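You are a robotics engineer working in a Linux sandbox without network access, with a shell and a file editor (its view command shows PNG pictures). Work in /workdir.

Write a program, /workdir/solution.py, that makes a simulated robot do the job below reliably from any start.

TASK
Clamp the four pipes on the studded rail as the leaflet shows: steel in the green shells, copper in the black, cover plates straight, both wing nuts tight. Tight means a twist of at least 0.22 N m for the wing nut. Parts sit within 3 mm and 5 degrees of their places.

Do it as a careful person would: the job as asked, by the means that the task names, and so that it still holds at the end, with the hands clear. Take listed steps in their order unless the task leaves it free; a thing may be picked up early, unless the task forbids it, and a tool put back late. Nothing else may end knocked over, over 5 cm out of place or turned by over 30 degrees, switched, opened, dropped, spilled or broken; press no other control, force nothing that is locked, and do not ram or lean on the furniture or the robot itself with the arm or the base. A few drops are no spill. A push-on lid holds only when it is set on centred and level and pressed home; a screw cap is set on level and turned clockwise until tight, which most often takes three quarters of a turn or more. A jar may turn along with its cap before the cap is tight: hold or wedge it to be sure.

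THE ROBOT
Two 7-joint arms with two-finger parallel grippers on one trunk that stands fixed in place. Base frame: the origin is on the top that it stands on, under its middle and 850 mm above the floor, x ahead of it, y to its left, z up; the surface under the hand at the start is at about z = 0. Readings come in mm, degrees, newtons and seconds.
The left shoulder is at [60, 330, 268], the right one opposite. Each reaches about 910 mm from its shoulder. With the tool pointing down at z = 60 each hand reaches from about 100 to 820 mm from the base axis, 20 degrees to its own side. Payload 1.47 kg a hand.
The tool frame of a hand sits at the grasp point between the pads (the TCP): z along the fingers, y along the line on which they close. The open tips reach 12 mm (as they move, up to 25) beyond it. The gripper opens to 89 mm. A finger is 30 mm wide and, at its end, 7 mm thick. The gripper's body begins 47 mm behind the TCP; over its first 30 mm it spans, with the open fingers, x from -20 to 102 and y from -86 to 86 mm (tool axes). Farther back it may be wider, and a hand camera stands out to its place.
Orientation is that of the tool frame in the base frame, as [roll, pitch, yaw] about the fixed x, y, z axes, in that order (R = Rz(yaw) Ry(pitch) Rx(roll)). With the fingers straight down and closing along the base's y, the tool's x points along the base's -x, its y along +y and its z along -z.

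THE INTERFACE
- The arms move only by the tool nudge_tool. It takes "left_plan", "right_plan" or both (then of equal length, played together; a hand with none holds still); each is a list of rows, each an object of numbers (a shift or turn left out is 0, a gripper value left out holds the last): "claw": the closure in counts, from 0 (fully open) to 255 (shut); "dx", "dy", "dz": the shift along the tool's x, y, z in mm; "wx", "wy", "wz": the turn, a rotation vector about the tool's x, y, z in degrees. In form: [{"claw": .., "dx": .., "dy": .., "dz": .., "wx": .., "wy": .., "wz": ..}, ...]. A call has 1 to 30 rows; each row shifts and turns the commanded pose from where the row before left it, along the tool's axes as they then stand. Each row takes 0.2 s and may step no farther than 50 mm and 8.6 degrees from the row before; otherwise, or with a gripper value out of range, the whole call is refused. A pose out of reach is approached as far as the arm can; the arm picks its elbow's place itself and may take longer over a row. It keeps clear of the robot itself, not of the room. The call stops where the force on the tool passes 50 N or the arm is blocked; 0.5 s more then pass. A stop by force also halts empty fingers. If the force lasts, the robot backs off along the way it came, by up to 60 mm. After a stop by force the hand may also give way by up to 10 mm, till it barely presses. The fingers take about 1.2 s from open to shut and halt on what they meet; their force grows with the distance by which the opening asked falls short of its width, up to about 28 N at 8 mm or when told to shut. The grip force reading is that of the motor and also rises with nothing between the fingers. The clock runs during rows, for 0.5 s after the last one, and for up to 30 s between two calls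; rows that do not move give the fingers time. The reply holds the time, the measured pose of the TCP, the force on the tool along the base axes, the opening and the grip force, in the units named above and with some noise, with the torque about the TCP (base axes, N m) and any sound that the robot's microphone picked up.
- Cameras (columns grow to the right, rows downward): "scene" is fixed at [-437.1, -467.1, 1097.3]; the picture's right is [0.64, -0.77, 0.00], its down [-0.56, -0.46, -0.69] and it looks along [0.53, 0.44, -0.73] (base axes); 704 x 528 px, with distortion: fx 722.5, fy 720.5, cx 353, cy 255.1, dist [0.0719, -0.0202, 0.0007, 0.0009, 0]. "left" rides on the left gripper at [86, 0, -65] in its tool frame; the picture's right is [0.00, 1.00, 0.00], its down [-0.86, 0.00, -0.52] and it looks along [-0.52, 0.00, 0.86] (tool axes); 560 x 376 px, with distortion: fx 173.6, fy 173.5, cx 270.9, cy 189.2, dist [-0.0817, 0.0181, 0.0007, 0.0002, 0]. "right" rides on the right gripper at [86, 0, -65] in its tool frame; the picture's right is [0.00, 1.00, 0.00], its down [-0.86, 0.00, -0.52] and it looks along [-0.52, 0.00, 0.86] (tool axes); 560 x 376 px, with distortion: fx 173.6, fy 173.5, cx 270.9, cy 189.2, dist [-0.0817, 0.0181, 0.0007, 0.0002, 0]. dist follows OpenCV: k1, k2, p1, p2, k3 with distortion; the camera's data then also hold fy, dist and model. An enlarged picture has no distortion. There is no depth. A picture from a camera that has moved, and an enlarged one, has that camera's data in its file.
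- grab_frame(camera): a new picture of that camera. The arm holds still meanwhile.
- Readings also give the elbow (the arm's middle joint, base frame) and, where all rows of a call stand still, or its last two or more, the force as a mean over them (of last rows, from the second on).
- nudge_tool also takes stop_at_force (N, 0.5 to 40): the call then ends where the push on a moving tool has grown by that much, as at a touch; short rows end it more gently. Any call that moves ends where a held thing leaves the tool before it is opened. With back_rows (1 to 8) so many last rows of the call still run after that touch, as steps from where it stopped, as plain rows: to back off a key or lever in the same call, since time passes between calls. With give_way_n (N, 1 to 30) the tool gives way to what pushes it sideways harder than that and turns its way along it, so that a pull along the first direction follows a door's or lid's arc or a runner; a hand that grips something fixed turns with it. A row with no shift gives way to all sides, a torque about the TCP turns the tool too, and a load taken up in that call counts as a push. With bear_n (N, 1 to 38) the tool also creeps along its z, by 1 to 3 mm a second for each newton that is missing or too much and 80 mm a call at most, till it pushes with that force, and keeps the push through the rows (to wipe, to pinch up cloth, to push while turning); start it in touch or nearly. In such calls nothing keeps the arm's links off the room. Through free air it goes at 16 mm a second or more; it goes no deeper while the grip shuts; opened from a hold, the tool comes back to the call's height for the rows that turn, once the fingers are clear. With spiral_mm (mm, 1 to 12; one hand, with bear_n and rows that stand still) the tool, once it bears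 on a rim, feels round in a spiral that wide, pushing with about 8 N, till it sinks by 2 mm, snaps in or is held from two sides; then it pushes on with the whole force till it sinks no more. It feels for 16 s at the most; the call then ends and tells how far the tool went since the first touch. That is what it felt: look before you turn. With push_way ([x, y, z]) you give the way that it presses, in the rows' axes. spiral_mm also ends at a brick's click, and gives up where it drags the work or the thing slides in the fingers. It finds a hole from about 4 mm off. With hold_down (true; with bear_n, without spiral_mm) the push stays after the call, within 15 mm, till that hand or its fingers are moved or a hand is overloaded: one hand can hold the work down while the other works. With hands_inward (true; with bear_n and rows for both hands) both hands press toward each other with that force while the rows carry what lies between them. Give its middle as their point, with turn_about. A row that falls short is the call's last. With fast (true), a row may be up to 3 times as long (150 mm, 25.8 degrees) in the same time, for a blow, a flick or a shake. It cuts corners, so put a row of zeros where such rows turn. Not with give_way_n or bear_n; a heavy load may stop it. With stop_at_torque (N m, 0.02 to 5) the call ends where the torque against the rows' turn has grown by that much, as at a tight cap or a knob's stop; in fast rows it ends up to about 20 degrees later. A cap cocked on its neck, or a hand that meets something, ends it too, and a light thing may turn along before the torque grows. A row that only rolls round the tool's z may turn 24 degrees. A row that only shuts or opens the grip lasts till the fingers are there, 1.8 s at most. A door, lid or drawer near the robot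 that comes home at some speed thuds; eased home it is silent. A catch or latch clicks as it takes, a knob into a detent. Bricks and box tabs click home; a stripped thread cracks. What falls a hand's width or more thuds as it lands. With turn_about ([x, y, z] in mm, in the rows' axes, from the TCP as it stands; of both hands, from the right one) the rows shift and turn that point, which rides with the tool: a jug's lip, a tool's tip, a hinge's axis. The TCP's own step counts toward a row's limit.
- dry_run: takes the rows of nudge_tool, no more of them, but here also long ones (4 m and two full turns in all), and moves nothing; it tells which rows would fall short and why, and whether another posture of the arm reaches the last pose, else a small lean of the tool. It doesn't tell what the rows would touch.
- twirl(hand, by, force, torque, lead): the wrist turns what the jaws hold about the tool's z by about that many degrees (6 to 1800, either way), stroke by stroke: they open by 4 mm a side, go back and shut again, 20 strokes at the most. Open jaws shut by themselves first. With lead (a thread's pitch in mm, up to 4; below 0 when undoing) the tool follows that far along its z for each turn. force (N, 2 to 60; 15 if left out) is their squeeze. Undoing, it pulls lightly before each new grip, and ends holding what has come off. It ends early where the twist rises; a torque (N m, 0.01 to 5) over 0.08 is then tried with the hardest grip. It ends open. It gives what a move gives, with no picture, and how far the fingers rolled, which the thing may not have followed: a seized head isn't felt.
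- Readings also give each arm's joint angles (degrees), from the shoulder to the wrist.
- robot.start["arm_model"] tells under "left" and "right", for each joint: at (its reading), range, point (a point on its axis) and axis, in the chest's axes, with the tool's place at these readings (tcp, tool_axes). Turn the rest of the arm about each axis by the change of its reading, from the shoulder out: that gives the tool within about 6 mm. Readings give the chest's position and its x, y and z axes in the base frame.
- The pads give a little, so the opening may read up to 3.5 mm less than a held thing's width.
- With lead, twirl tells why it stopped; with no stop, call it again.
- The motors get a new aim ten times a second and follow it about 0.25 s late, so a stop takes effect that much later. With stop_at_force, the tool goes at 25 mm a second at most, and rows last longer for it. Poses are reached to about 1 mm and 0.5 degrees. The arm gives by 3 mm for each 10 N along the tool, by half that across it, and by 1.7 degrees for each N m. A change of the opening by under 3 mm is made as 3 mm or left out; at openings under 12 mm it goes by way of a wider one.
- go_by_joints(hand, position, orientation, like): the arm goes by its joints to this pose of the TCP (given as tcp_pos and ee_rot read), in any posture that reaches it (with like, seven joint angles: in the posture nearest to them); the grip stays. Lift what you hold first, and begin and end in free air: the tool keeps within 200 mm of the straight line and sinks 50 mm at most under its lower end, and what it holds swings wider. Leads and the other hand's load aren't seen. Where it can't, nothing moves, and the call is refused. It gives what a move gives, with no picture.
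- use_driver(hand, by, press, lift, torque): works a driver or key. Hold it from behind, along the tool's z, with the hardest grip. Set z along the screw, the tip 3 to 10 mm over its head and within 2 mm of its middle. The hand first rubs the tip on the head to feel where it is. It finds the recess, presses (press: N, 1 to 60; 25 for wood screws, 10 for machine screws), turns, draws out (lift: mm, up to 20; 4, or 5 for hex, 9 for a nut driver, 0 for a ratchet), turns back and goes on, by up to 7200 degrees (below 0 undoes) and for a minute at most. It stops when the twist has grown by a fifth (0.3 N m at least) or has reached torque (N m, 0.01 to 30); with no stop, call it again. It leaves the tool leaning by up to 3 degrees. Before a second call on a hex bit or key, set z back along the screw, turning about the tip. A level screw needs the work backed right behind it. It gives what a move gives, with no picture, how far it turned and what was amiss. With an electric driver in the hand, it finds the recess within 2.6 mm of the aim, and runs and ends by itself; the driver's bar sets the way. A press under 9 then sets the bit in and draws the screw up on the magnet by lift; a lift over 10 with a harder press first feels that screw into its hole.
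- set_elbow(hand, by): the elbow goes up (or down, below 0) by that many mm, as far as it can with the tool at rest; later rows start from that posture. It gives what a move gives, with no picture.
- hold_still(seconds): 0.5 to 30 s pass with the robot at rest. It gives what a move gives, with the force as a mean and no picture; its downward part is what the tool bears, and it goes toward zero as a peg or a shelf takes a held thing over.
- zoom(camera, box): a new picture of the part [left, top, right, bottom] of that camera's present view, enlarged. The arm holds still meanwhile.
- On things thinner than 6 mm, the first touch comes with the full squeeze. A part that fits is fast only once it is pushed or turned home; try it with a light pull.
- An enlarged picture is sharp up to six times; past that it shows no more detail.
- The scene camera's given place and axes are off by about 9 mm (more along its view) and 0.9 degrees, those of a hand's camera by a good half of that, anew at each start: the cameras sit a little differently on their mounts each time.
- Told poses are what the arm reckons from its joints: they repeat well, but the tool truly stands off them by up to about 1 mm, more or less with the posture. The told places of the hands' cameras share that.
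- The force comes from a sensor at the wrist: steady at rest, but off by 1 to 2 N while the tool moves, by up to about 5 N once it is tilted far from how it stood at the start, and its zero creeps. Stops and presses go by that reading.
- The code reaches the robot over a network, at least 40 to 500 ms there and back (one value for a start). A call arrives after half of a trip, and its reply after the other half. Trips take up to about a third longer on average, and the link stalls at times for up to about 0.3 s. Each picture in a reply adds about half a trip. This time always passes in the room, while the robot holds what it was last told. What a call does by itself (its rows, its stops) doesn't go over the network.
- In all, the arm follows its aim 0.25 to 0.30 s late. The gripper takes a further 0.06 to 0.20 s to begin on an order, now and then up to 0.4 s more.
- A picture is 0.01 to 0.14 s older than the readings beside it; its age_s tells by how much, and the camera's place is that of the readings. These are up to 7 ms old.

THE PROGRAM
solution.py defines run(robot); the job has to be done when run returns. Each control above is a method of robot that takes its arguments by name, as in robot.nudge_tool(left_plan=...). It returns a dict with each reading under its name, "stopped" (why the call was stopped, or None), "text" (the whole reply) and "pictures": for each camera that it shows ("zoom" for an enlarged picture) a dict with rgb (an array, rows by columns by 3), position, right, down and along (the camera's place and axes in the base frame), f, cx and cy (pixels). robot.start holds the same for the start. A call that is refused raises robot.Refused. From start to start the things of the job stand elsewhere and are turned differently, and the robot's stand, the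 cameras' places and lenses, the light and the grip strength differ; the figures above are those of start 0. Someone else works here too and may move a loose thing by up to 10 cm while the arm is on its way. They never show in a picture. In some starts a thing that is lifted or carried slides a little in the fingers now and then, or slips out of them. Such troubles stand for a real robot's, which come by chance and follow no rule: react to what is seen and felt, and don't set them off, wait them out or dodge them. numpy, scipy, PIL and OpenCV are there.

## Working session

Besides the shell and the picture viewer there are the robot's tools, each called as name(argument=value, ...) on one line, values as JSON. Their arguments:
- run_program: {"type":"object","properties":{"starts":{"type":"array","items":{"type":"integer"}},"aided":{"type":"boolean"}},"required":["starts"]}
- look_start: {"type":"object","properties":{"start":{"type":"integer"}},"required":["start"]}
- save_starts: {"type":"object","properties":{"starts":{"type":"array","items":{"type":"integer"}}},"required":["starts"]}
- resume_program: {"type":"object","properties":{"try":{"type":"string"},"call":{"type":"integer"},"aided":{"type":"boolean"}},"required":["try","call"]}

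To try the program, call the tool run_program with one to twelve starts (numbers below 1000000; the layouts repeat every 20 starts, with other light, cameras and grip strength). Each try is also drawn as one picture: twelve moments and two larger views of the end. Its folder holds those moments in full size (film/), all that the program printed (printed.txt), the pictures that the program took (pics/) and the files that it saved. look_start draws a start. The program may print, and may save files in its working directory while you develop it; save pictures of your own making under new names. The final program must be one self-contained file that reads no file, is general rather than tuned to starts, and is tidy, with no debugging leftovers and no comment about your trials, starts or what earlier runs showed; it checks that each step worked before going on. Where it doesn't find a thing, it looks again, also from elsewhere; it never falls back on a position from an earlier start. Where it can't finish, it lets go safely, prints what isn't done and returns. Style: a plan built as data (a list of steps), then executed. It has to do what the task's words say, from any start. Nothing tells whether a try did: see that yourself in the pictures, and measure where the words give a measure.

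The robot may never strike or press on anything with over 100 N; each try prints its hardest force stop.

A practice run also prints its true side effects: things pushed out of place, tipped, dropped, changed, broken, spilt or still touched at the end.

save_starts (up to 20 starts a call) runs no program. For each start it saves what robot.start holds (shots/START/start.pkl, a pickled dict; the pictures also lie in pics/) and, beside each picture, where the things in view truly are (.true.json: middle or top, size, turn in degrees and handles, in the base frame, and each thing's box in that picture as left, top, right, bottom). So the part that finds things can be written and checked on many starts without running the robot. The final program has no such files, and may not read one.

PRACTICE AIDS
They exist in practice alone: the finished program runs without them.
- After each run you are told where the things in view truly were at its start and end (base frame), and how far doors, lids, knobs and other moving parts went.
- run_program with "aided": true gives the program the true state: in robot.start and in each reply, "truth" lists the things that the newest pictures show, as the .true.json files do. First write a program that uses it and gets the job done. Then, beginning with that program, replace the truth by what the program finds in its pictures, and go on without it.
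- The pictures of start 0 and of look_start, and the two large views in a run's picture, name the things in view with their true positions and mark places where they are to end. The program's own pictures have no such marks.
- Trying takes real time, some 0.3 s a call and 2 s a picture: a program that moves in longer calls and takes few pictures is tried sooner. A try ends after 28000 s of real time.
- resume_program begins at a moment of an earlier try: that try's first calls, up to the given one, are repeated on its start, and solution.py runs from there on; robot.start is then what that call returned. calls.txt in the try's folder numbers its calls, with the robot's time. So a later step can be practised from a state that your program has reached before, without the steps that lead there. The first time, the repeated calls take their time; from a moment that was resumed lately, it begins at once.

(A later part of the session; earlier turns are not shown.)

```bash
cd /workdir && cat src/g_handle.py src/h_job.py
```

```text
# ---------------------------------------------------------------- taking and putting

def look_at(hand, part, margin):
    return snap(hand, apply(part.pose, part.kind.shape.corners), margin)


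def nearest_twin(kind, pose, like):
    return min((pose @ twin for twin in kind.twins), key=lambda twin: apart(twin, like)[1])


def fit_on_rail(cell, view, part, pose):
    """The fit of a part near a level pose on the rail."""
    kind, solids = part.kind, [solid for other in cell.parts if other is not part for solid in other.solids()]
    if kind.cap_tint:
        return fit_pipe(view, kind, pose, solids, 20, 1.5)
    fits = [fit_part([view], kind, pose @ turn(z=yaw), solids, [2, 2, 0.01, 0.01, 0.01, 5], [3, 2, 1.2, 0.8, 0.6]) for yaw in (0, 9, -9)]
    return max(fits, key=lambda fit: fit.evidence)


def remeasure(cell, hand, part, radius):
    """Measures a part anew from where the hand is; it is lost if it does not show within the radius."""
    kind, view = part.kind, look_at(hand, part, radius + 8)
    if part.pose[2, 3] > SEAT:
        fit = fit_on_rail(cell, view, part, part.pose)
    else:
        fit = identify(cell, [view], kind, part.pose[:3, 3], radius, part.pose, part)
    if fit.quality > kind.least:
        part.pose = nearest_twin(kind, fit.pose, part.pose)
    elif kind.cap_tint or part.pose[2, 3] < SEAT:       # what is on a stud cannot have left it
        cell.lose(part)
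        raise Trouble(f'the {kind.name} is not where it was')


def grasp(hand, part, grip):
    """Goes in along the fingers and shuts them on the part."""
    tool, opening = part.pose @ grip.pose, hand.gap
    short, narrow = (1.5, max(grip.width - 3.7, 1.5)) if grip.final else (5, 3)      # any hold will do to lay a nut elsewhere
    hand.approach(tool @ shift(z=-30))
    if not hand.feel(tool, 5) or apart(hand.pose, tool)[0] < short:
        hand.shut()
        if narrow < hand.gap < grip.width + short + 0.5:
            x, _, z, _, pitch, _ = untwist(inverse(hand.pose) @ tool)
            hand.load, hand.load_pose = part, twist([x, 0, z, 0, pitch, 0]) @ inverse(grip.pose)
            return
        hand.open(opening)
    hand.retreat(tool @ shift(z=-HOVER))
    raise Trouble(f'the fingers did not get hold of the {part.kind.name}')


def seen_in_hand(hand, slides=()):
    """The load's pose in the tool's frame, as the camera shows it; a slide (down, and tipped) has to fit clearly better than none."""
    part, pose = hand.load, hand.pose @ hand.load_pose
    if part.kind.cap_tint:
        return hand.load_pose
    view = snap(hand, apply(pose, part.kind.shape.corners), 12)
    guesses = [nudged(pose, [0, 0, down, 0, tipped, 0], hand.pose) for down, tipped in ((0, 0), *slides)]
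    fits = [fit_part([view], part.kind, guess, [], [3, 0.3, 2, 0.5, 5, 1], [4, 3, 2, 1.2, 0.8, 0.6], hand.pose) for guess in guesses]
    return inverse(hand.pose) @ max(fits, key=lambda fit: fit.quality + 0.14 * (fit is fits[0])).pose


def take(cell, part, carry):
    hand, grip, planned = carry.hand, carry.grip, part.pose
    hand.open(carry.opening)
    hand.travel(way_in(planned @ grip.pose), carry.taking)
    remeasure(cell, hand, part, 12)
    if max(apart(planned, part.pose)) > 9 or finger_room(cell.solids(part), (part.pose @ grip.pose)[None], [hand.gap, grip.width])[0] < -0.5:
        raise Trouble(f'the {part.kind.name} needs another grip')
    grasp(hand, part, grip)
    hand.load_origin, hand.load_seen = part.pose, seen_in_hand(hand)
    hand.retreat(shift(z=headroom(part.kind, part.pose)) @ hand.aim)


def bring(hand, goal, like):
    """Carries the load to above a goal, and allows for its sliding in the fingers on the way."""
    kind = hand.load.kind
    hand.travel(way_down(kind, goal, inverse(hand.load_pose)), like)
    seen = seen_in_hand(hand, ((4, 0), (4, 7), (4, -7)))
    distance, degrees = apart(hand.load_seen, seen)
    if distance > 1 or degrees > 1.5:
        hand.load_pose, hand.load_seen = seen @ inverse(hand.load_seen) @ hand.load_pose, seen


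def lower(hand, goal, start=12.0):
    """Lets the load down to a goal until it touches; a nut stays just short of that, or it may spring out."""
    tool = goal @ inverse(hand.load_pose)
    hand.approach(shift(z=start) @ tool)
    hand.feel(shift(z=0.5 if hand.load.kind is NUT else -2.5) @ tool, 3, 2)


def release(hand):
    """Opens a little, and draws back to where the camera sees the part."""
    rise, start = headroom(hand.load.kind, hand.load.pose), hand.aim
    hand.open(openings(hand.gap)[1])
    if start[2, 2] > -0.99:
        hand.retreat(start @ shift(z=-30))
    hand.retreat(shift(z=start[2, 3] + rise - hand.aim[2, 3]) @ hand.aim)


def put_down(cell, hand, goal, like=None):
    """Sets the load on the bench."""
    part = hand.load
    bring(hand, goal, like)
    lower(hand, goal)
    release(hand)
    part.pose = goal
    remeasure(cell, hand, part, 20)


def rake_out(cell, part, rake):
    """Pushes a part to where it can be taken."""
    hand, poker, planned = rake.hand, rake.poker, part.pose
    if poker.pipe:
        take(cell, poker.pipe, poker.fetch)
        hand.travel(rake.poses()[:1], rake.posture)
    else:
        hand.open(30)
        hand.travel(rake.poses()[:1], rake.posture)
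        remeasure(cell, hand, part, 12)
        if apart(planned, part.pose)[0] > 4:
            raise Trouble(f'the {part.kind.name} needs another push')
        hand.shut()
    hand.approach(rake.pose(back=20))
    if not hand.feel(rake.pose(), 3, 3) or apart(hand.pose, rake.start)[0] < 2.5:
        hand.feel(rake.pose(1), 6)
        part.pose = shift(*0.6 * (hand.pose - rake.start)[:3, 3]) @ part.pose
        hand.retreat(shift(*-3 * unit(rake.way)) @ hand.aim)
    hand.retreat(hand.aim @ shift(*-poker.hover * poker.end[:3, 2]))
    if poker.pipe:
        cell.lose(part)
        put_down(cell, hand, hand.load_origin, poker.fetch.taking)
    else:
        hand.open(50)
        remeasure(cell, hand, part, 15 + 0.6 * np.linalg.norm(rake.way))


# ---------------------------------------------------------------- mounting

PITCH, SNUG, TIGHT = 1.25, 0.13, 0.37       # the thread's pitch, and torques in N m


def above(hand, goal):
    """How high the load is above its goal."""
    return (hand.pose @ hand.load_pose)[2, 3] - goal[2, 3]


def pecks(hand, goal):
    """Sets the load on the stud's tip, at its goal and then round it; yields how far the stud goes into its hole."""
    rim = STUD_TIP - goal[2, 3] + hand.load.kind.shape.half[2]
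    for x, y in [(0, 0), *arc(0, 0, 1.6, count=7), *arc(0, 0, 3.2, count=13)]:
        hand.glide(shift(x, y, rim + 4) @ goal @ inverse(hand.load_pose))
        hand.press(4, [{}] * 13, give_way_n=1.5)
        yield rim - above(hand, goal)
        hand.retreat(shift(z=rim + 4 - above(hand, goal)) @ hand.aim)


def rail_in(cell, view):
    return fit_rail(cell, [view], view.hand.bias @ cell.rail, [2, 2, 0.01, 0.01, 0.01, 1], [4, 3, 2, 1.2, 0.8, 0.6]).pose


def measure_mounted(cell, hand, part):
    """The poses of a part and of the rail, as one view shows both, so that the camera's errors cancel."""
    points = apply(part.pose, part.kind.shape.corners)
    if part.kind.cap_tint:
        points = np.vstack([part.pose[:3, 3], points[(points - part.pose[:3, 3]) @ hand.pose[:3, 0] > 0]])
    view = snap(hand, points, 25)
    fit = fit_on_rail(cell, view, part, part.pose)
    if fit.quality < 0.6 * part.kind.least:
        raise Trouble(f'the {part.kind.name} does not show in its place')
    rail = rail_in(cell, view)
    distance, degrees = apart(rail, hand.bias @ cell.rail)
    if distance > 2.5 or degrees > 1:
        find_rail(cell, hand)
        rail = rail_in(cell, view)
    return fit.pose, rail


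def make_sure(cell, hand, part, grip, place):
    """Checks that a part sits in its place, and sets it right if it does not."""
    for leeway in (1.4, 1.6, 1.9, 2.2):
        part.pose, rail = measure_mounted(cell, hand, part)
        goal = nearest_twin(part.kind, rail @ place, part.pose)
        distance, degrees = apart(part.pose, goal)
        along = abs((inverse(goal) @ part.pose)[0, 3])
        if distance < 3 and degrees < 2.5 and (along < leeway or not part.kind.cap_tint):
            part.pose, part.placed = cell.rail @ place, True
            return
        grip = min((other for _, other, _ in usable_grips(cell, part)), key=lambda other: sum(apart(other.pose, grip.pose)), default=grip)
        hand.open(openings(grip.width)[1])
        hand.travel(way_in(part.pose @ grip.pose))
        grasp(hand, part, grip)
        hand.glide(shift(z=1.5) @ hand.aim)
        lower(hand, goal, 1.5)
        release(hand)
        part.pose = goal
    raise Trouble(f'the {part.kind.name} does not stay in its place')


def lay_on(cell, carry, place):
    """Mounts the shell, pipe or plate that is held, giving way to whatever guides it."""
    hand, goal = carry.hand, carry.goal
    part = hand.load
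    if part.kind.cap_tint:
        hand.approach(shift(z=12) @ goal @ inverse(hand.load_pose))
        hand.press(6, [{}] * 13, give_way_n=1.5)
    elif any(depth > 4 for depth in pecks(hand, goal)):
        for _ in range(3):
            if (height := above(hand, goal) - part.kind.overreach) > 2.5:
                hand.press(4, [{}] * min(30, 5 + int(height / 1.5)), give_way_n=1.5)
    if not -3 < above(hand, goal) < (9 if part.kind.cap_tint else 5 + part.kind.overreach):
        raise Misfit(f'the {part.kind.name} did not come to its seat')
    aside = part.pose[:2, 3] - goal[:2, 3]
    release(hand)
    part.pose = shift(*aside) @ goal
    make_sure(cell, hand, part, carry.grip, place)


def start_thread(hand, goal):
    """Turns the nut onto its stud until it holds a light pull, and gives its pose then."""
    nut = hand.load
    for depth in pecks(hand, goal):
        if depth < 1:
            continue
        first, down = nut.pose, -UP @ hand.aim[:3, :3]
        hand.press(5, [row(spin=7.5 * down)] * 24, give_way_n=1.5, turn_about=hand.load_pose[:3, 3].tolist())
        last = nut.pose
        hand.press(3, [{}] * 5, UP, give_way_n=1.5)
        if above(hand, last) < 2.5:
            return shift(*(first + last)[:2, 3] / 2 - goal[:2, 3], last[2, 3] - goal[2, 3]) @ goal @ turn(z=180)
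        hand.nudge([row(spin=-7.5 * down)] * 24)
    raise Misfit('the thread did not take')


def screw_on(cell, carry, place):
    """Mounts the nut that is held, half a turn at a time, and tightens it."""
    hand, nut, grip = carry.hand, carry.hand.load, carry.grip.pose
    nut.pose, nut.placed = start_thread(hand, carry.goal), True
    turned, torque = 180.0, 0.0
    while torque < TIGHT:
        if turned > 172:
            hand.open(50)
            hand.nudge([{'wz': -22.5}] * 8)
            nut.pose, turned, idle, snug = nut.pose @ turn(z=180), turned - 180, hand.read('wrist_torque')[2], torque > SNUG / 2
            hand.glide(shift(z=1) @ nut.pose @ grip)
            hand.shut()
        start = hand.pose
        if snug:
            hand.nudge([{'wz': 2.5}] * 2 + [{}] * 2)
        else:
            snug = hand.nudge([{'wz': 12, 'dz': PITCH / 30}] * 15, stop_at_torque=SNUG)
        degrees = (untwist(inverse(start) @ hand.pose)[5] + 90) % 360 - 90
        nut.pose, turned = nut.pose @ twist([0, 0, -PITCH * degrees / 360, 0, 0, -degrees]), turned + degrees
        torque = hand.read('wrist_torque')[2] - idle
        if nut.pose[2, 3] < carry.goal[2, 3] - 3:
            raise Trouble('the wing nut does not get tight')
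    hand.open(50)
    hand.retreat(shift(z=HOVER) @ hand.aim)
    if nut.pose[2, 3] > carry.goal[2, 3] + 3:
        raise Trouble('the wing nut jams above its seat')


# ---------------------------------------------------------------- the job

def choose_part(cell, step):
    """The part that is easiest to bring to a step's place, and the carry or push that comes next for it."""
    kind, goals = step.kind, step.goals(cell)
    if cell.count(kind) < kind.count:
        survey(cell, [kind], cell.last_seen.get(kind))
    parts = sorted((part for part in cell.parts if part.kind is kind and not part.placed),
                   key=lambda part: (part.pose[2, 3] < SEAT, round(overturn(part.pose, goals) / 45), part.pose[1, 3]))
    parts = [part for part in parts if overturn(part.pose, goals) < overturn(parts[0].pose, goals) + 100]
    for part in parts:
        if carry := plan_carry(cell, part, goals):
            return part, carry
    for part in parts:
        if part.pose[2, 3] < SEAT and (rake := plan_rake(cell, part)):
            return part, rake
    for part in parts:
        cell.lose(part)
    raise Impasse(f'no {kind.name} can be taken' if parts else f'no {kind.name} is to be found')


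def let_go(cell, hand):
    """Puts what a hand holds back where it came from, else on a free spot, else on whatever is under it."""
    part, origin = hand.load, hand.load_origin
    elsewhere = [laid(part.kind, shift(*spot - origin[:3, 3]) @ origin, BOARD_TOP) for spot in free_spots(cell, part)]
    hand.retreat(shift(z=headroom(part.kind, part.pose)) @ hand.aim)
    for goal in [origin] * int(origin[2, 3] < SEAT and hand.load_seen is not None) + elsewhere:
        with contextlib.suppress(Trouble):
            if hand.load_seen is not None:
                put_down(cell, hand, goal)
            else:
                hand.travel(way_down(part.kind, goal, inverse(hand.load_pose)))
                break
        if not hand.load:
            return
    any(hand.feel(shift(z=-100) @ hand.aim) for _ in range(5))
    release(hand)
    cell.lose(part)


def recover(cell):
    """Empties the hands and brings them into the clear."""
    for hand in cell.hands:
        with contextlib.suppress(Trouble):
            if hand.load:
                let_go(cell, hand)
            if finger_room(cell.solids(), hand.pose[None], [hand.gap])[0] < 10:
                hand.open(max(hand.gap, 20))
                hand.retreat(hand.aim @ shift(z=-LIFT))


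def draw_out(cell, attempts=6):
    """Rakes out the parts that the fingers cannot get at, while there is still a pipe to do it with."""
    kinds = BLACK, PLATE, NUT
    for _ in range(attempts):
        for kind in kinds:
            survey(cell, [kind], cell.last_seen.get(kind))
        trapped = [part for part in cell.parts if part.kind in kinds and part.pose[2, 3] < SEAT and not usable_grips(cell, part)]
        rakes = [(part, rake) for part in trapped if not (rake := plan_rake(cell, part)) or rake.poker.pipe]
        if not rakes:
            return
        part, rake = rakes[0]
        try:
            rake_out(cell, part, rake) if rake else cell.lose(part)
        except Trouble as trouble:
            print(f'raking: {trouble}')
            recover(cell)


@dataclass
class Chore:
    """A step that prepares others."""
    words: str
    carry_out: object


@dataclass
class Step:
    """A step that mounts one part."""
    words: str
    kind: Kind
    place: np.ndarray       # in the rail's frame
    mount: object = lay_on

    def goals(self, cell):
        turns = [turn(z=yaw) for yaw in range(0, 360, 45)] if self.kind is NUT else self.kind.twins
        return [cell.rail @ self.place @ twin for twin in turns]

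    def carry_out(self, cell, attempts=20):
        done, impasses = sum(part.placed for part in cell.parts), 0
        for _ in range(attempts):
            try:
                part, move = choose_part(cell, self)
                if isinstance(move, Rake):
                    rake_out(cell, part, move)
                else:
                    part.shunned.append(move.grip)
                    take(cell, part, move)
                    if move.final:
                        move.goal = move.hand.bias @ move.goal
                        bring(move.hand, move.goal, move.setting)
                        return self.mount(cell, move, self.place)
                    put_down(cell, move.hand, move.goal, move.setting)
                part.shunned.clear()
            except Trouble as trouble:
                print(f'{self.words}: {trouble}')
                recover(cell)
                impasses += isinstance(trouble, Impasse)
                if impasses > 3 or sum(part.placed for part in cell.parts) > done:
                    raise
                if isinstance(trouble, Misfit):
                    find_rail(cell, move.hand)
        raise Trouble('every attempt failed')


STUDS, FLIPPED, ALONG_RAIL = (('left', STUD_Y), ('right', -STUD_Y)), turn(x=180), turn(z=90)
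PLAN = [
    Chore('board, rail and parts found', get_ready),
    *[Step(f'green shell, grooves up, on the {stud} stud', GREEN, shift(0, y, 125)) for stud, y in STUDS],
    *[Step(f'{which} steel pipe', STEEL, shift(x, 0, 134.1) @ ALONG_RAIL) for which, x in (('far', 24), ('near', -24))],
    *[Step(f'green shell, grooves down, on the {stud} stud', GREEN, shift(0, y, 143.1) @ FLIPPED) for stud, y in STUDS],
    *[Step(f'black shell, grooves up, on the {stud} stud', BLACK, shift(0, y, 159.2)) for stud, y in STUDS],
    Chore('parts drawn out of tight places', draw_out),
    *[Step(f'{which} copper pipe', COPPER, shift(x, 0, 166.4) @ ALONG_RAIL) for which, x in (('far', 20), ('near', -20))],
    *[Step(f'black shell, grooves down, on the {stud} stud', BLACK, shift(0, y, 173.7) @ FLIPPED) for stud, y in STUDS],
    *[Step(f'cover plate on the {stud} stud', PLATE, shift(0, y, 183.3)) for stud, y in STUDS],
    *[Step(f'wing nut tight on the {stud} stud', NUT, shift(0, y, 196.3), screw_on) for stud, y in STUDS],
]


def run(robot):
    cell, to_do = Cell(robot), list(PLAN)
    try:
        while to_do:
            to_do[0].carry_out(cell)
            print(f'Done: {to_do.pop(0).words}')
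    except Trouble as trouble:
        print(f'Stopped: {trouble}. Not done: {"; ".join(step.words for step in to_do)}.')
    for hand in cell.hands:
        with contextlib.suppress(Trouble):
            hand.park()
```

```bash
cd /workdir && cat src/d_hand.py src/b_arm.py
```

```text
# ---------------------------------------------------------------- arms

GAPS, CLAWS = [0, 4, 7.9, 18.8, 30, 37, 54.1, 71.9, 88.8], [255, 245, 230, 200, 170, 150, 100, 50, 0]
WIDE_OPEN = GAPS[-1]
JOINT_WEIGHTS = np.array([1.0, 1.0, 0.8, 0.8, 0.6, 0.6, 0.35])
USUAL_POSTURE = np.array([0.0, -20.0, 0.0, 120.0, 0.0, 80.0, 0.0])
SCATTER = np.random.default_rng(0).normal(0, 1, (32, 7))
PARKED = np.array([56.0, -36.0, -50.0, 98.0, -27.0, 105.0, 0.0])
SELF_MARGIN = 26.0      # nearer to itself than this, the robot swerves or stalls
FIXED_BY_HABIT = np.array([0.2, 0.4, 0.4, 0.2, 0.5, 0.3, 0.0])


def between(a, b, count):
    """Poses on the straight way from a to b, without a itself."""
    six = untwist(inverse(a) @ b)
    return [a @ twist(six * (i + 1) / count) for i in range(count)]


def row(way=(0, 0, 0), spin=(0, 0, 0)):
    return dict(zip(('dx', 'dy', 'dz', 'wx', 'wy', 'wz'), map(float, (*way, *spin))))


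class Cell:
    """The robot and what it knows of the bench."""

    def __init__(self, robot):
        self.robot, self.reading = robot, robot.start
        self.random = np.random.default_rng(0)
        self.board, self.rail, self.parts = None, None, []
        self.last_seen = {}     # for a kind, where one of its parts went missing
        self.eyes = {}          # for a spot on the bench, from where it was last looked at
        self.hands = [Hand(self, side) for side in ('right', 'left')]

    def call(self, control, **arguments):
        try:
            reply = getattr(self.robot, control)(**arguments)
        except self.robot.Refused as refusal:
            raise Refusal(f'{control} was refused: {refusal}') from refusal
        if 'left_tcp_pos' in reply:
            self.reading = reply
        return reply

    def count(self, kind):
        return sum(part.kind is kind for part in self.parts)

    def lose(self, part):
        self.parts.remove(part)
        self.last_seen[part.kind] = np.r_[part.pose[:2, 3], BOARD_TOP]

    def screens(self, without=None):
        """What may hide a part: the tall things on the bench, and the parts that are not carried."""
        if self.board is None:
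            return ROBOT_FEET + UNSEEN
        absent = [without] + [hand.load for hand in self.hands]
        return (ROBOT_FEET + moved(self.board, TALL_FIXTURE) + moved(self.rail, RAIL_SOLIDS)
                + [solid for part in self.parts if part not in absent for solid in part.solids()])

    def solids(self, without=None):
        """All that stands on the bench."""
        return [TABLE] + ([] if self.board is None else moved(self.board, FLAT_FIXTURE)) + self.screens(without)

    def robot_solids(self):
        """The mast and the arms up to their wrists, roughly."""
        balls = [np.c_[hand.chain.balls(hand.joints[None])[0][0], hand.chain.ball_radius][:-5] for hand in self.hands]
        return [(shift(*ball[:3]), np.full(3, 0.85 * ball[3])) for ball in np.vstack([*balls, MAST_BALLS])]

    def ground(self, points):
        """The height of what lies under each point."""
        local = apply(inverse(self.board), points)[..., :2]
        return np.max([(pose[2, 3] + half[2]) * (np.abs(local - pose[:2, 3]) < half[:2] - 2).all(-1) for pose, half in SUPPORTS], 0)


class Hand:
    """An arm with its gripper."""

    def __init__(self, cell, side):
        self.cell, self.side = cell, side
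        start = cell.robot.start
        self.chain = Chain(start['arm_model'][side], shift(*start['chest position']), side == 'left')
        self.aim, self.camera = self.pose, CAMERA
        self.bias = np.eye(4)       # how this arm finds the rail, compared with the right one
        self.load, self.load_pose = None, None      # the part in the fingers, and its pose in the tool's frame
        self.load_origin, self.load_seen = None, None       # where it was taken, and how it last showed; None once it has turned

    def read(self, name):
        return np.array(self.cell.reading[f'{self.side}_{name}'], float)

    @property
    def pose(self):
        pose = shift(*self.read('tcp_pos'))
        pose[:3, :3] = Rotation.from_euler('xyz', self.read('ee_rot'), degrees=True).as_matrix()
        return pose

    @property
    def joints(self):
        return self.read('joint angles')

    @property
    def gap(self):
        return float(self.read('finger_gap'))

    @property
    def other(self):
        return next(hand for hand in self.cell.hands if hand is not self)

    def body(self):
        """The gripper and its load as balls in the tool's frame."""
        balls = gripper_balls(self.gap)
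        if self.load:
            carried = self.load.kind.balls
            balls = np.vstack([balls, np.c_[apply(self.load_pose, carried[:, :3]), carried[:, 3]]])
        return balls

    def balls(self, joints, body):
        """The arm and a body on its tool, for each posture, as centres and radii."""
        arm, tools = self.chain.balls(joints)
        return np.concatenate([arm, apply(tools, body[:, :3])], 1), np.r_[self.chain.ball_radius, body[:, 3]]

    def room(self, joints, body, other_joints=PARKED, without=None):
        """For each posture, how much room the arm has from the bench, and from the mast, the other arm and itself."""
        centres, radii = self.balls(joints, body)
        its_centres, its_radii = self.other.balls(other_joints[None], self.other.body())
        link = np.r_[self.chain.ball_link, np.full(len(body), 7)]
        moving, far, near = link > 1, link > 4, link < 3
        robot = np.min([distance_between_balls(centres, radii, its_centres[0], its_radii),
                        distance_between_balls(centres[:, moving], radii[moving], MAST_BALLS[:, :3], MAST_BALLS[:, 3]),
                        distance_between_balls(centres[:, far], radii[far], centres[:, near], radii[near])], 0)
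        bench = (distance_to_boxes(centres[:, moving], self.cell.solids(without)) - radii[moving]).min(1)
        return bench, robot - SELF_MARGIN

    def postures(self, poses, body, margin=0.0, like=None, without=None):
        """Costs and postures at the first pose from which the tool can go on through the others, best first."""
        like = self.joints if like is None else like
        seeds = np.vstack([like, PARKED, self.joints + 30 * SCATTER[:10], USUAL_POSTURE + 45 * SCATTER])
        first, able = self.chain.solve(poses[0], seeds)
        first = joints = first[able & (self.chain.slack(first) > 8)]
        worst = np.full(len(first), 50.0)
        for pose in poses:
            if not len(first):
                return []
            following, able = self.chain.solve(pose, joints)
            bench, robot = self.room(following, body, without=without)
            ease = np.minimum(robot - margin / 2, 2 * self.chain.slack(following) - 16)
            able &= (np.abs(following - joints).max(1) < 60) & (ease > 0) & (bench > margin)
            first, joints, worst = first[able], following[able], np.minimum(worst, ease)[able]
        cost = (np.linalg.norm((first - like) * JOINT_WEIGHTS, axis=1) / 2 + 3000 / (worst + 8)
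                + np.linalg.norm((first - USUAL_POSTURE) * FIXED_BY_HABIT, axis=1))
        found = []
        for i in np.argsort(cost):
            if all(np.abs(first[i] - joints).max() > 12 for _, joints in found):
                found.append((cost[i], first[i]))
        return found

    def route(self, goal, margin):
        """Postures that lead to the goal along free, straight ways in the joints; None if none is found."""
        body, nodes, known = self.body(), [self.joints, goal], {}
        ends = np.minimum(np.min(self.room(np.array(nodes), body, self.other.joints), 0) - 1, margin)
        end_points = self.chain.balls(np.array(nodes))[1][:, :3, 3]

        def free(joints):
            away = np.linalg.norm(self.chain.balls(joints)[1][:, None, :3, 3] - end_points, axis=2)
            return np.min(self.room(joints, body, self.other.joints), 0) > np.minimum((ends + 0.15 * away).min(1), margin)

        def way_is_free(i, j):
            if (i, j) not in known:
                count = int(np.abs((nodes[i] - nodes[j]) * JOINT_WEIGHTS).max() / 1.5) + 3
                known[i, j] = known[j, i] = free(np.linspace(nodes[i], nodes[j], count)).all()
            return known[i, j]

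        for spread in (None, 0, 50, 80, 120, 200):
            if spread is not None:
                extra = self.way_points(nodes[0], goal, spread)
                nodes += list(extra[free(extra)]) if len(extra) else []
            lengths = np.linalg.norm((np.array(nodes)[:, None] - np.array(nodes)) * JOINT_WEIGHTS, axis=2) + 15
            queue, reached = [(0.0, 0.0, [0])], set()
            while queue:
                _, length, path = heapq.heappop(queue)
                if path[-1] in reached or (len(path) > 1 and not way_is_free(*path[-2:])):
                    continue
                if path[-1] == 1:
                    return [nodes[i] for i in path]
                reached.add(path[-1])
                for i in set(range(len(nodes))) - reached:
                    total = length + lengths[path[-1], i]
                    heapq.heappush(queue, (total + lengths[i, 1] * (i != 1), total, path + [i]))
        return None

    def way_points(self, start, goal, spread):
        """Postures between two others, with the tool raised, and scattered by so many mm."""
        found, random = [], self.cell.random
        for share, rise in itertools.product((0, 0, 0.33, 0.67, 1, 1), (20, 70, 160, 280)):
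            seed = start + share * (goal - start) + random.normal(0, spread / 8, 7)
            joints, able = self.chain.solve(shift(*random.normal(0, spread, 2), rise) @ self.chain.tool(seed), [seed], 10)
            found += list(joints[able & (self.chain.slack(joints) > 8)])
        return np.unique(found, axis=0)

    def travel(self, poses, like=None):
        """Goes through free air to the first pose, in a posture that suits the others too."""
        self.other.park()
        self.go_to([joints for _, joints in self.postures(poses, gripper_balls(self.gap), like=like)[:4]])

    def park(self):
        if np.abs(self.joints - PARKED).max() > 10:
            self.go_to([PARKED])

    def go_to(self, postures):
        """Takes up the first of these postures to which there is a free way."""
        for margin, joints in itertools.product((18.0, 6.0), postures):
            if way := self.route(joints, margin):
                for start, end in zip(way, way[1:]):
                    self.swing(start, end)
                return
        raise Trouble(f'the {self.side} arm finds no free way')

    def swing(self, start, end):
        """Goes straight in the joints, in stages that keep the tool near its own straight line and that the robot accepts."""
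        points, goal = self.chain.balls(np.linspace(start, end, 9))[1][:, :3, 3], self.chain.tool(end)
        bulge = np.linalg.norm(points - np.linspace(points[0], points[-1], 9), axis=1).max()
        if bulge < 120 and points[:, 2].min() > points[[0, -1], 2].min() - 30:
            with contextlib.suppress(Refusal):
                angles = Rotation.from_matrix(goal[:3, :3]).as_euler('xyz', degrees=True)
                return self.arrive(self.move('go_by_joints', hand=self.side, position=goal[:3, 3].tolist(),
                                             orientation=angles.tolist(), like=end.tolist()), goal)
        if np.abs(end - start).max() < 20:
            return self.glide(goal)
        self.swing(start, (start + end) / 2)
        self.swing((start + end) / 2, end)

    def move(self, control, **arguments):
        """Makes a move, tells why it stopped, if it did, and minds that the load is still held."""
        gap = self.gap
        stopped = self.cell.call(control, **arguments)['stopped']
        self.aim = self.pose
        if part := self.load:
            part.pose = self.pose @ self.load_pose
            if 'left the tool' in str(stopped) or self.gap < max(gap - 6, gap / 2):
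                self.cell.call('hold_still', seconds=1.5)
                self.load_seen = None
                if self.gap > 1.5:
                    raise Trouble(f'the {part.kind.name} has turned in the fingers')
                self.load = None
                self.cell.lose(part)
                raise Trouble(f'the {part.kind.name} slipped out of the fingers')
        return stopped

    def arrive(self, stopped, goal):
        distance, degrees = apart(goal, self.pose)
        if stopped or distance > 4 or degrees > 3:
            raise Trouble(f'the {self.side} arm did not get there: {stopped or "it fell short"}')
        self.aim = goal

    def nudge(self, rows, **options):
        return self.move('nudge_tool', **{f'{self.side}_plan': rows}, **options)

    def rows(self, goal, step):
        distance, degrees = apart(self.aim, goal)
        poses = [self.aim] + between(self.aim, goal, int(np.clip(max(distance / step, degrees / 7), 0, 29)) + 1)
        return [row(*np.split(untwist(inverse(a) @ b), 2)) for a, b in zip(poses, poses[1:])]

    def glide(self, goal, step=25.0):
        """Goes straight to a pose."""
        self.arrive(self.nudge(self.rows(goal, step)), goal)

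    def approach(self, goal):
        """Goes straight to a pose that is near to things, ready to stop at a touch."""
        self.arrive(self.nudge(self.rows(goal, 5), stop_at_force=7), goal)

    def retreat(self, goal):
        """Goes straight toward a pose in free air, as far as the arm can."""
        self.nudge(self.rows(goal, 20))

    def feel(self, goal, force=4.0, step=4.0):
        """Goes slowly toward a pose, and tells whether a touch ended the way."""
        touched = bool(self.nudge(self.rows(goal, step), stop_at_force=force))
        if not touched:
            self.aim = goal
        return touched

    def press(self, force, rows, way=-UP, **options):
        """Bears down, or another way, through these rows."""
        return self.nudge(rows, bear_n=force, push_way=(way @ self.aim[:3, :3]).tolist(), **options)

    def claw(self, closure):
        aim = self.aim
        if not self.nudge([{'claw': closure}]):
            self.aim = aim

    def open(self, gap):
        self.load = None
        if abs(gap - self.gap) > 2:
            self.claw(round(float(np.interp(gap, GAPS, CLAWS))))

    def shut(self):
        self.claw(255)


# ---------------------------------------------------------------- room and robot as solids

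def box(low, high, frame=np.eye(4)):
    """A solid as its middle's pose and its half sizes."""
    low, high = np.array(low, float), np.array(high, float)
    return frame @ shift(*(low + high) / 2), np.abs(high - low) / 2


def moved(frame, boxes):
    return [(frame @ pose, half) for pose, half in boxes]


def distance_to_boxes(points, boxes):
    """Each point's distance from the nearest box, below 0 inside one."""
    flat = points.reshape(-1, 3).astype(np.float32)
    nearest = np.full(len(flat), 1e3, np.float32)
    for pose, half in boxes:
        back = inverse(pose).astype(np.float32)
        over = np.abs(back[:3, :3] @ flat.T + back[:3, 3:]) - half.astype(np.float32)[:, None]
        outside = np.sqrt((np.maximum(over, 0) ** 2).sum(0))
        nearest = np.minimum(nearest, outside + np.minimum(over.max(0), 0))
    return nearest.reshape(points.shape[:-1])


def distance_between_balls(a, a_radius, b, b_radius):
    """The least gap between two sets of balls, for each of a stack of postures."""
    square = (a ** 2).sum(-1)[..., :, None] + (b ** 2).sum(-1)[..., None, :] - 2 * a @ np.swapaxes(b, -1, -2)
    return (np.sqrt(np.maximum(square, 0)) - a_radius[:, None] - b_radius).min((-1, -2))


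def finger_reach(gap):
    """How far the finger tips stand beyond the tool point at this opening."""
    return np.sqrt(55.0 ** 2 - (gap / 2 - 9) ** 2) - 30.0


def gripper_balls(gap):
    """The gripper as balls (x, y, z, radius) in the tool frame; all but the fingers have a margin."""
    y, z = gap / 2, finger_reach(gap)
    side = [(x, y + 3.3, z - back, 3.4) for x in np.linspace(-12.6, 12.6, 5) for back in (3.4, 10, 18, 27, 36)]
    side += [(x, y + out, z, 0) for x in (-15.5, 15.5) for out in (0, 6.6)]
    side += [(0, y + 7.5, z - 14, 6.5), (0, y + 9, z - 25, 7), (0, y + 12, z - 35, 9),
             (9, y + 11, z - 46, 12), (-9, y + 11, z - 46, 12), (0, y + 19, z - 52, 13),
             (0, y + 26, z - 63, 19.5), (0, y / 2 + 37, z / 2 - 77, 19),
             (0, 14, -69, 23), (0, 30, -69, 23), (0, 22, -92, 32), (0, 12, -118, 40)]
    side += [(84, 6, -78, 14), (96, 6, -79, 15), (91, 6, -89, 14), (-44, 7, -89, 18), (-44, 7, -108, 18), (0, 42, -162, 14)]
    middle = [(0, 0, -69, 23), (0, 0, -150, 45), (70, 0, -95, 12), (55, 0, -106, 12), (40, 0, -117, 12)]
    return np.array(side + [(x, -y, z, r) for x, y, z, r in side] + middle)


# The right arm, stretched upward, as (link, x, y, z, radius) from its shoulder; the left is its mirror image.
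ARM_BALLS = np.array([
    (0, 0, 0, -240, 48), (0, 0, 0, -200, 48), (0, 0, 0, -160, 48), (0, 0, 0, -120, 48), (1, 0, 0, -70, 50),
    (1, 0, 0, 0, 54), (1, 0, 40, 0, 50), (2, 0, 90, 0, 50), (2, 0, 95, 60, 48), (2, 0, 55, 120, 48),
    (2, 0, 0, 170, 48), (3, 0, 0, 240, 50), (3, 52, -20, 293, 50), (4, 52, -85, 293, 46), (4, 15, -85, 340, 44),
    (4, -25, -20, 385, 48), (4, -25, 0, 440, 44), (5, -25, 0, 490, 42), (5, -25, -35, 550, 42),
    (5, -25, -72, 600, 40), (5, -25, -72, 635, 40), (6, -25, -10, 635, 42), (6, -101, 0, 605, 42),
    (6, -101, 0, 650, 42), (6, -101, 0, 700, 42)], float)
MAST_BALLS = np.array([(-10 - 0.33 * h, 0, 120 + h, 32 + 0.02 * h) for h in range(0, 560, 35)]
                      + [(-140, y, 790, 90) for y in (-50, 50)] + [(0, 0, 35, 58)], float)
ROBOT_FEET = [box((-110, -32, 92), (75, 32, 120)),
              *[box((-r, -r, 0), (r, r, top), shift(x, y) @ turn(z=yaw))
                for x, y, r, top in ((0, 0, 42, 90), (60, 330, 47, 12), (60, -330, 47, 12)) for yaw in (0, 30, 60)]]


class Chain:
    """An arm's kinematics, for many postures at once."""

    def __init__(self, model, chest, mirrored):
        self.limits = np.array(model['range']) - [(0, 0), (0, 0), (0, 0), (-30, 2), (0, 0), (0, 0), (-6, 6)]
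        self.points, self.axes = apply(chest, model['point']), unit(model['axis']) @ chest[:3, :3].T
        tool = shift(*model['tcp'])
        tool[:3, :3] = Rotation.from_matrix(np.transpose(model['tool_axes'])).as_matrix()
        upright = self.links(-np.array([model['at']]))[0]
        self.points = np.array([apply(link, point) for link, point in zip(upright, self.points)])
        self.axes = np.array([link[:3, :3] @ axis for link, axis in zip(upright, self.axes)])
        self.tool_at_zero = upright[7] @ chest @ tool
        self.ball_link, self.ball_radius = ARM_BALLS[:, 0].astype(int), ARM_BALLS[:, 4]
        self.ball_centre = self.points[0] + ARM_BALLS[:, 1:4] * (1, -1 if mirrored else 1, 1)

    def links(self, joints):
        poses = np.tile(np.eye(4), (len(joints), 8, 1, 1))
        for i, (axis, point) in enumerate(zip(self.axes, self.points)):
            cross, angles = np.cross(np.eye(3), axis), np.radians(joints[:, i])[:, None, None]
            step = poses[:, i + 1]
            step[:, :3, :3] += np.sin(angles) * cross + (1 - np.cos(angles)) * (cross @ cross)
            step[:, :3, 3] = point - step[:, :3, :3] @ point
            poses[:, i + 1] = poses[:, i] @ step
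        return poses

    def tool(self, joints):
        return self.links(np.array([joints], float))[0, 7] @ self.tool_at_zero

    def balls(self, joints):
        """The arm's ball centres and the tool's poses."""
        links = self.links(joints)
        own = links[:, self.ball_link]
        return (own[..., :3, :3] @ self.ball_centre[..., None])[..., 0] + own[..., :3, 3], links[:, 7] @ self.tool_at_zero

    def solve(self, goal, seeds, rounds=30):
        """From each seed, the nearby posture that puts the tool at the goal, and whether there is one."""
        joints = np.array(seeds, float)
        for _ in range(rounds):
            links = self.links(joints)
            tool = links[:, 7] @ self.tool_at_zero
            spin = Rotation.from_matrix(goal[:3, :3] @ np.swapaxes(tool[:, :3, :3], 1, 2)).as_rotvec()
            error = np.c_[(goal[:3, 3] - tool[:, :3, 3]) / 300, spin]
            size = np.linalg.norm(error, axis=1)
            if size.max() < 1e-4:
                break
            axes = (links[:, :7, :3, :3] @ self.axes[..., None])[..., 0]
            points = (links[:, :7, :3, :3] @ self.points[..., None])[..., 0] + links[:, :7, :3, 3]
            slopes = np.concatenate([np.cross(axes, tool[:, None, :3, 3] - points) / 300, axes], 2)
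            damped = np.swapaxes(slopes, 1, 2) @ slopes + (1e-5 + 0.05 * size ** 2)[:, None, None] * np.eye(6)
            joints += np.degrees(slopes @ np.linalg.solve(damped, error[..., None]))[..., 0]
        middle = self.limits.mean(1)
        return (joints - middle + 180) % 360 - 180 + middle, size < 1e-3

    def slack(self, joints):
        """How far the joint nearest to its end is from it."""
        return np.minimum(joints - self.limits[:, 0], self.limits[:, 1] - joints).min(-1)
```

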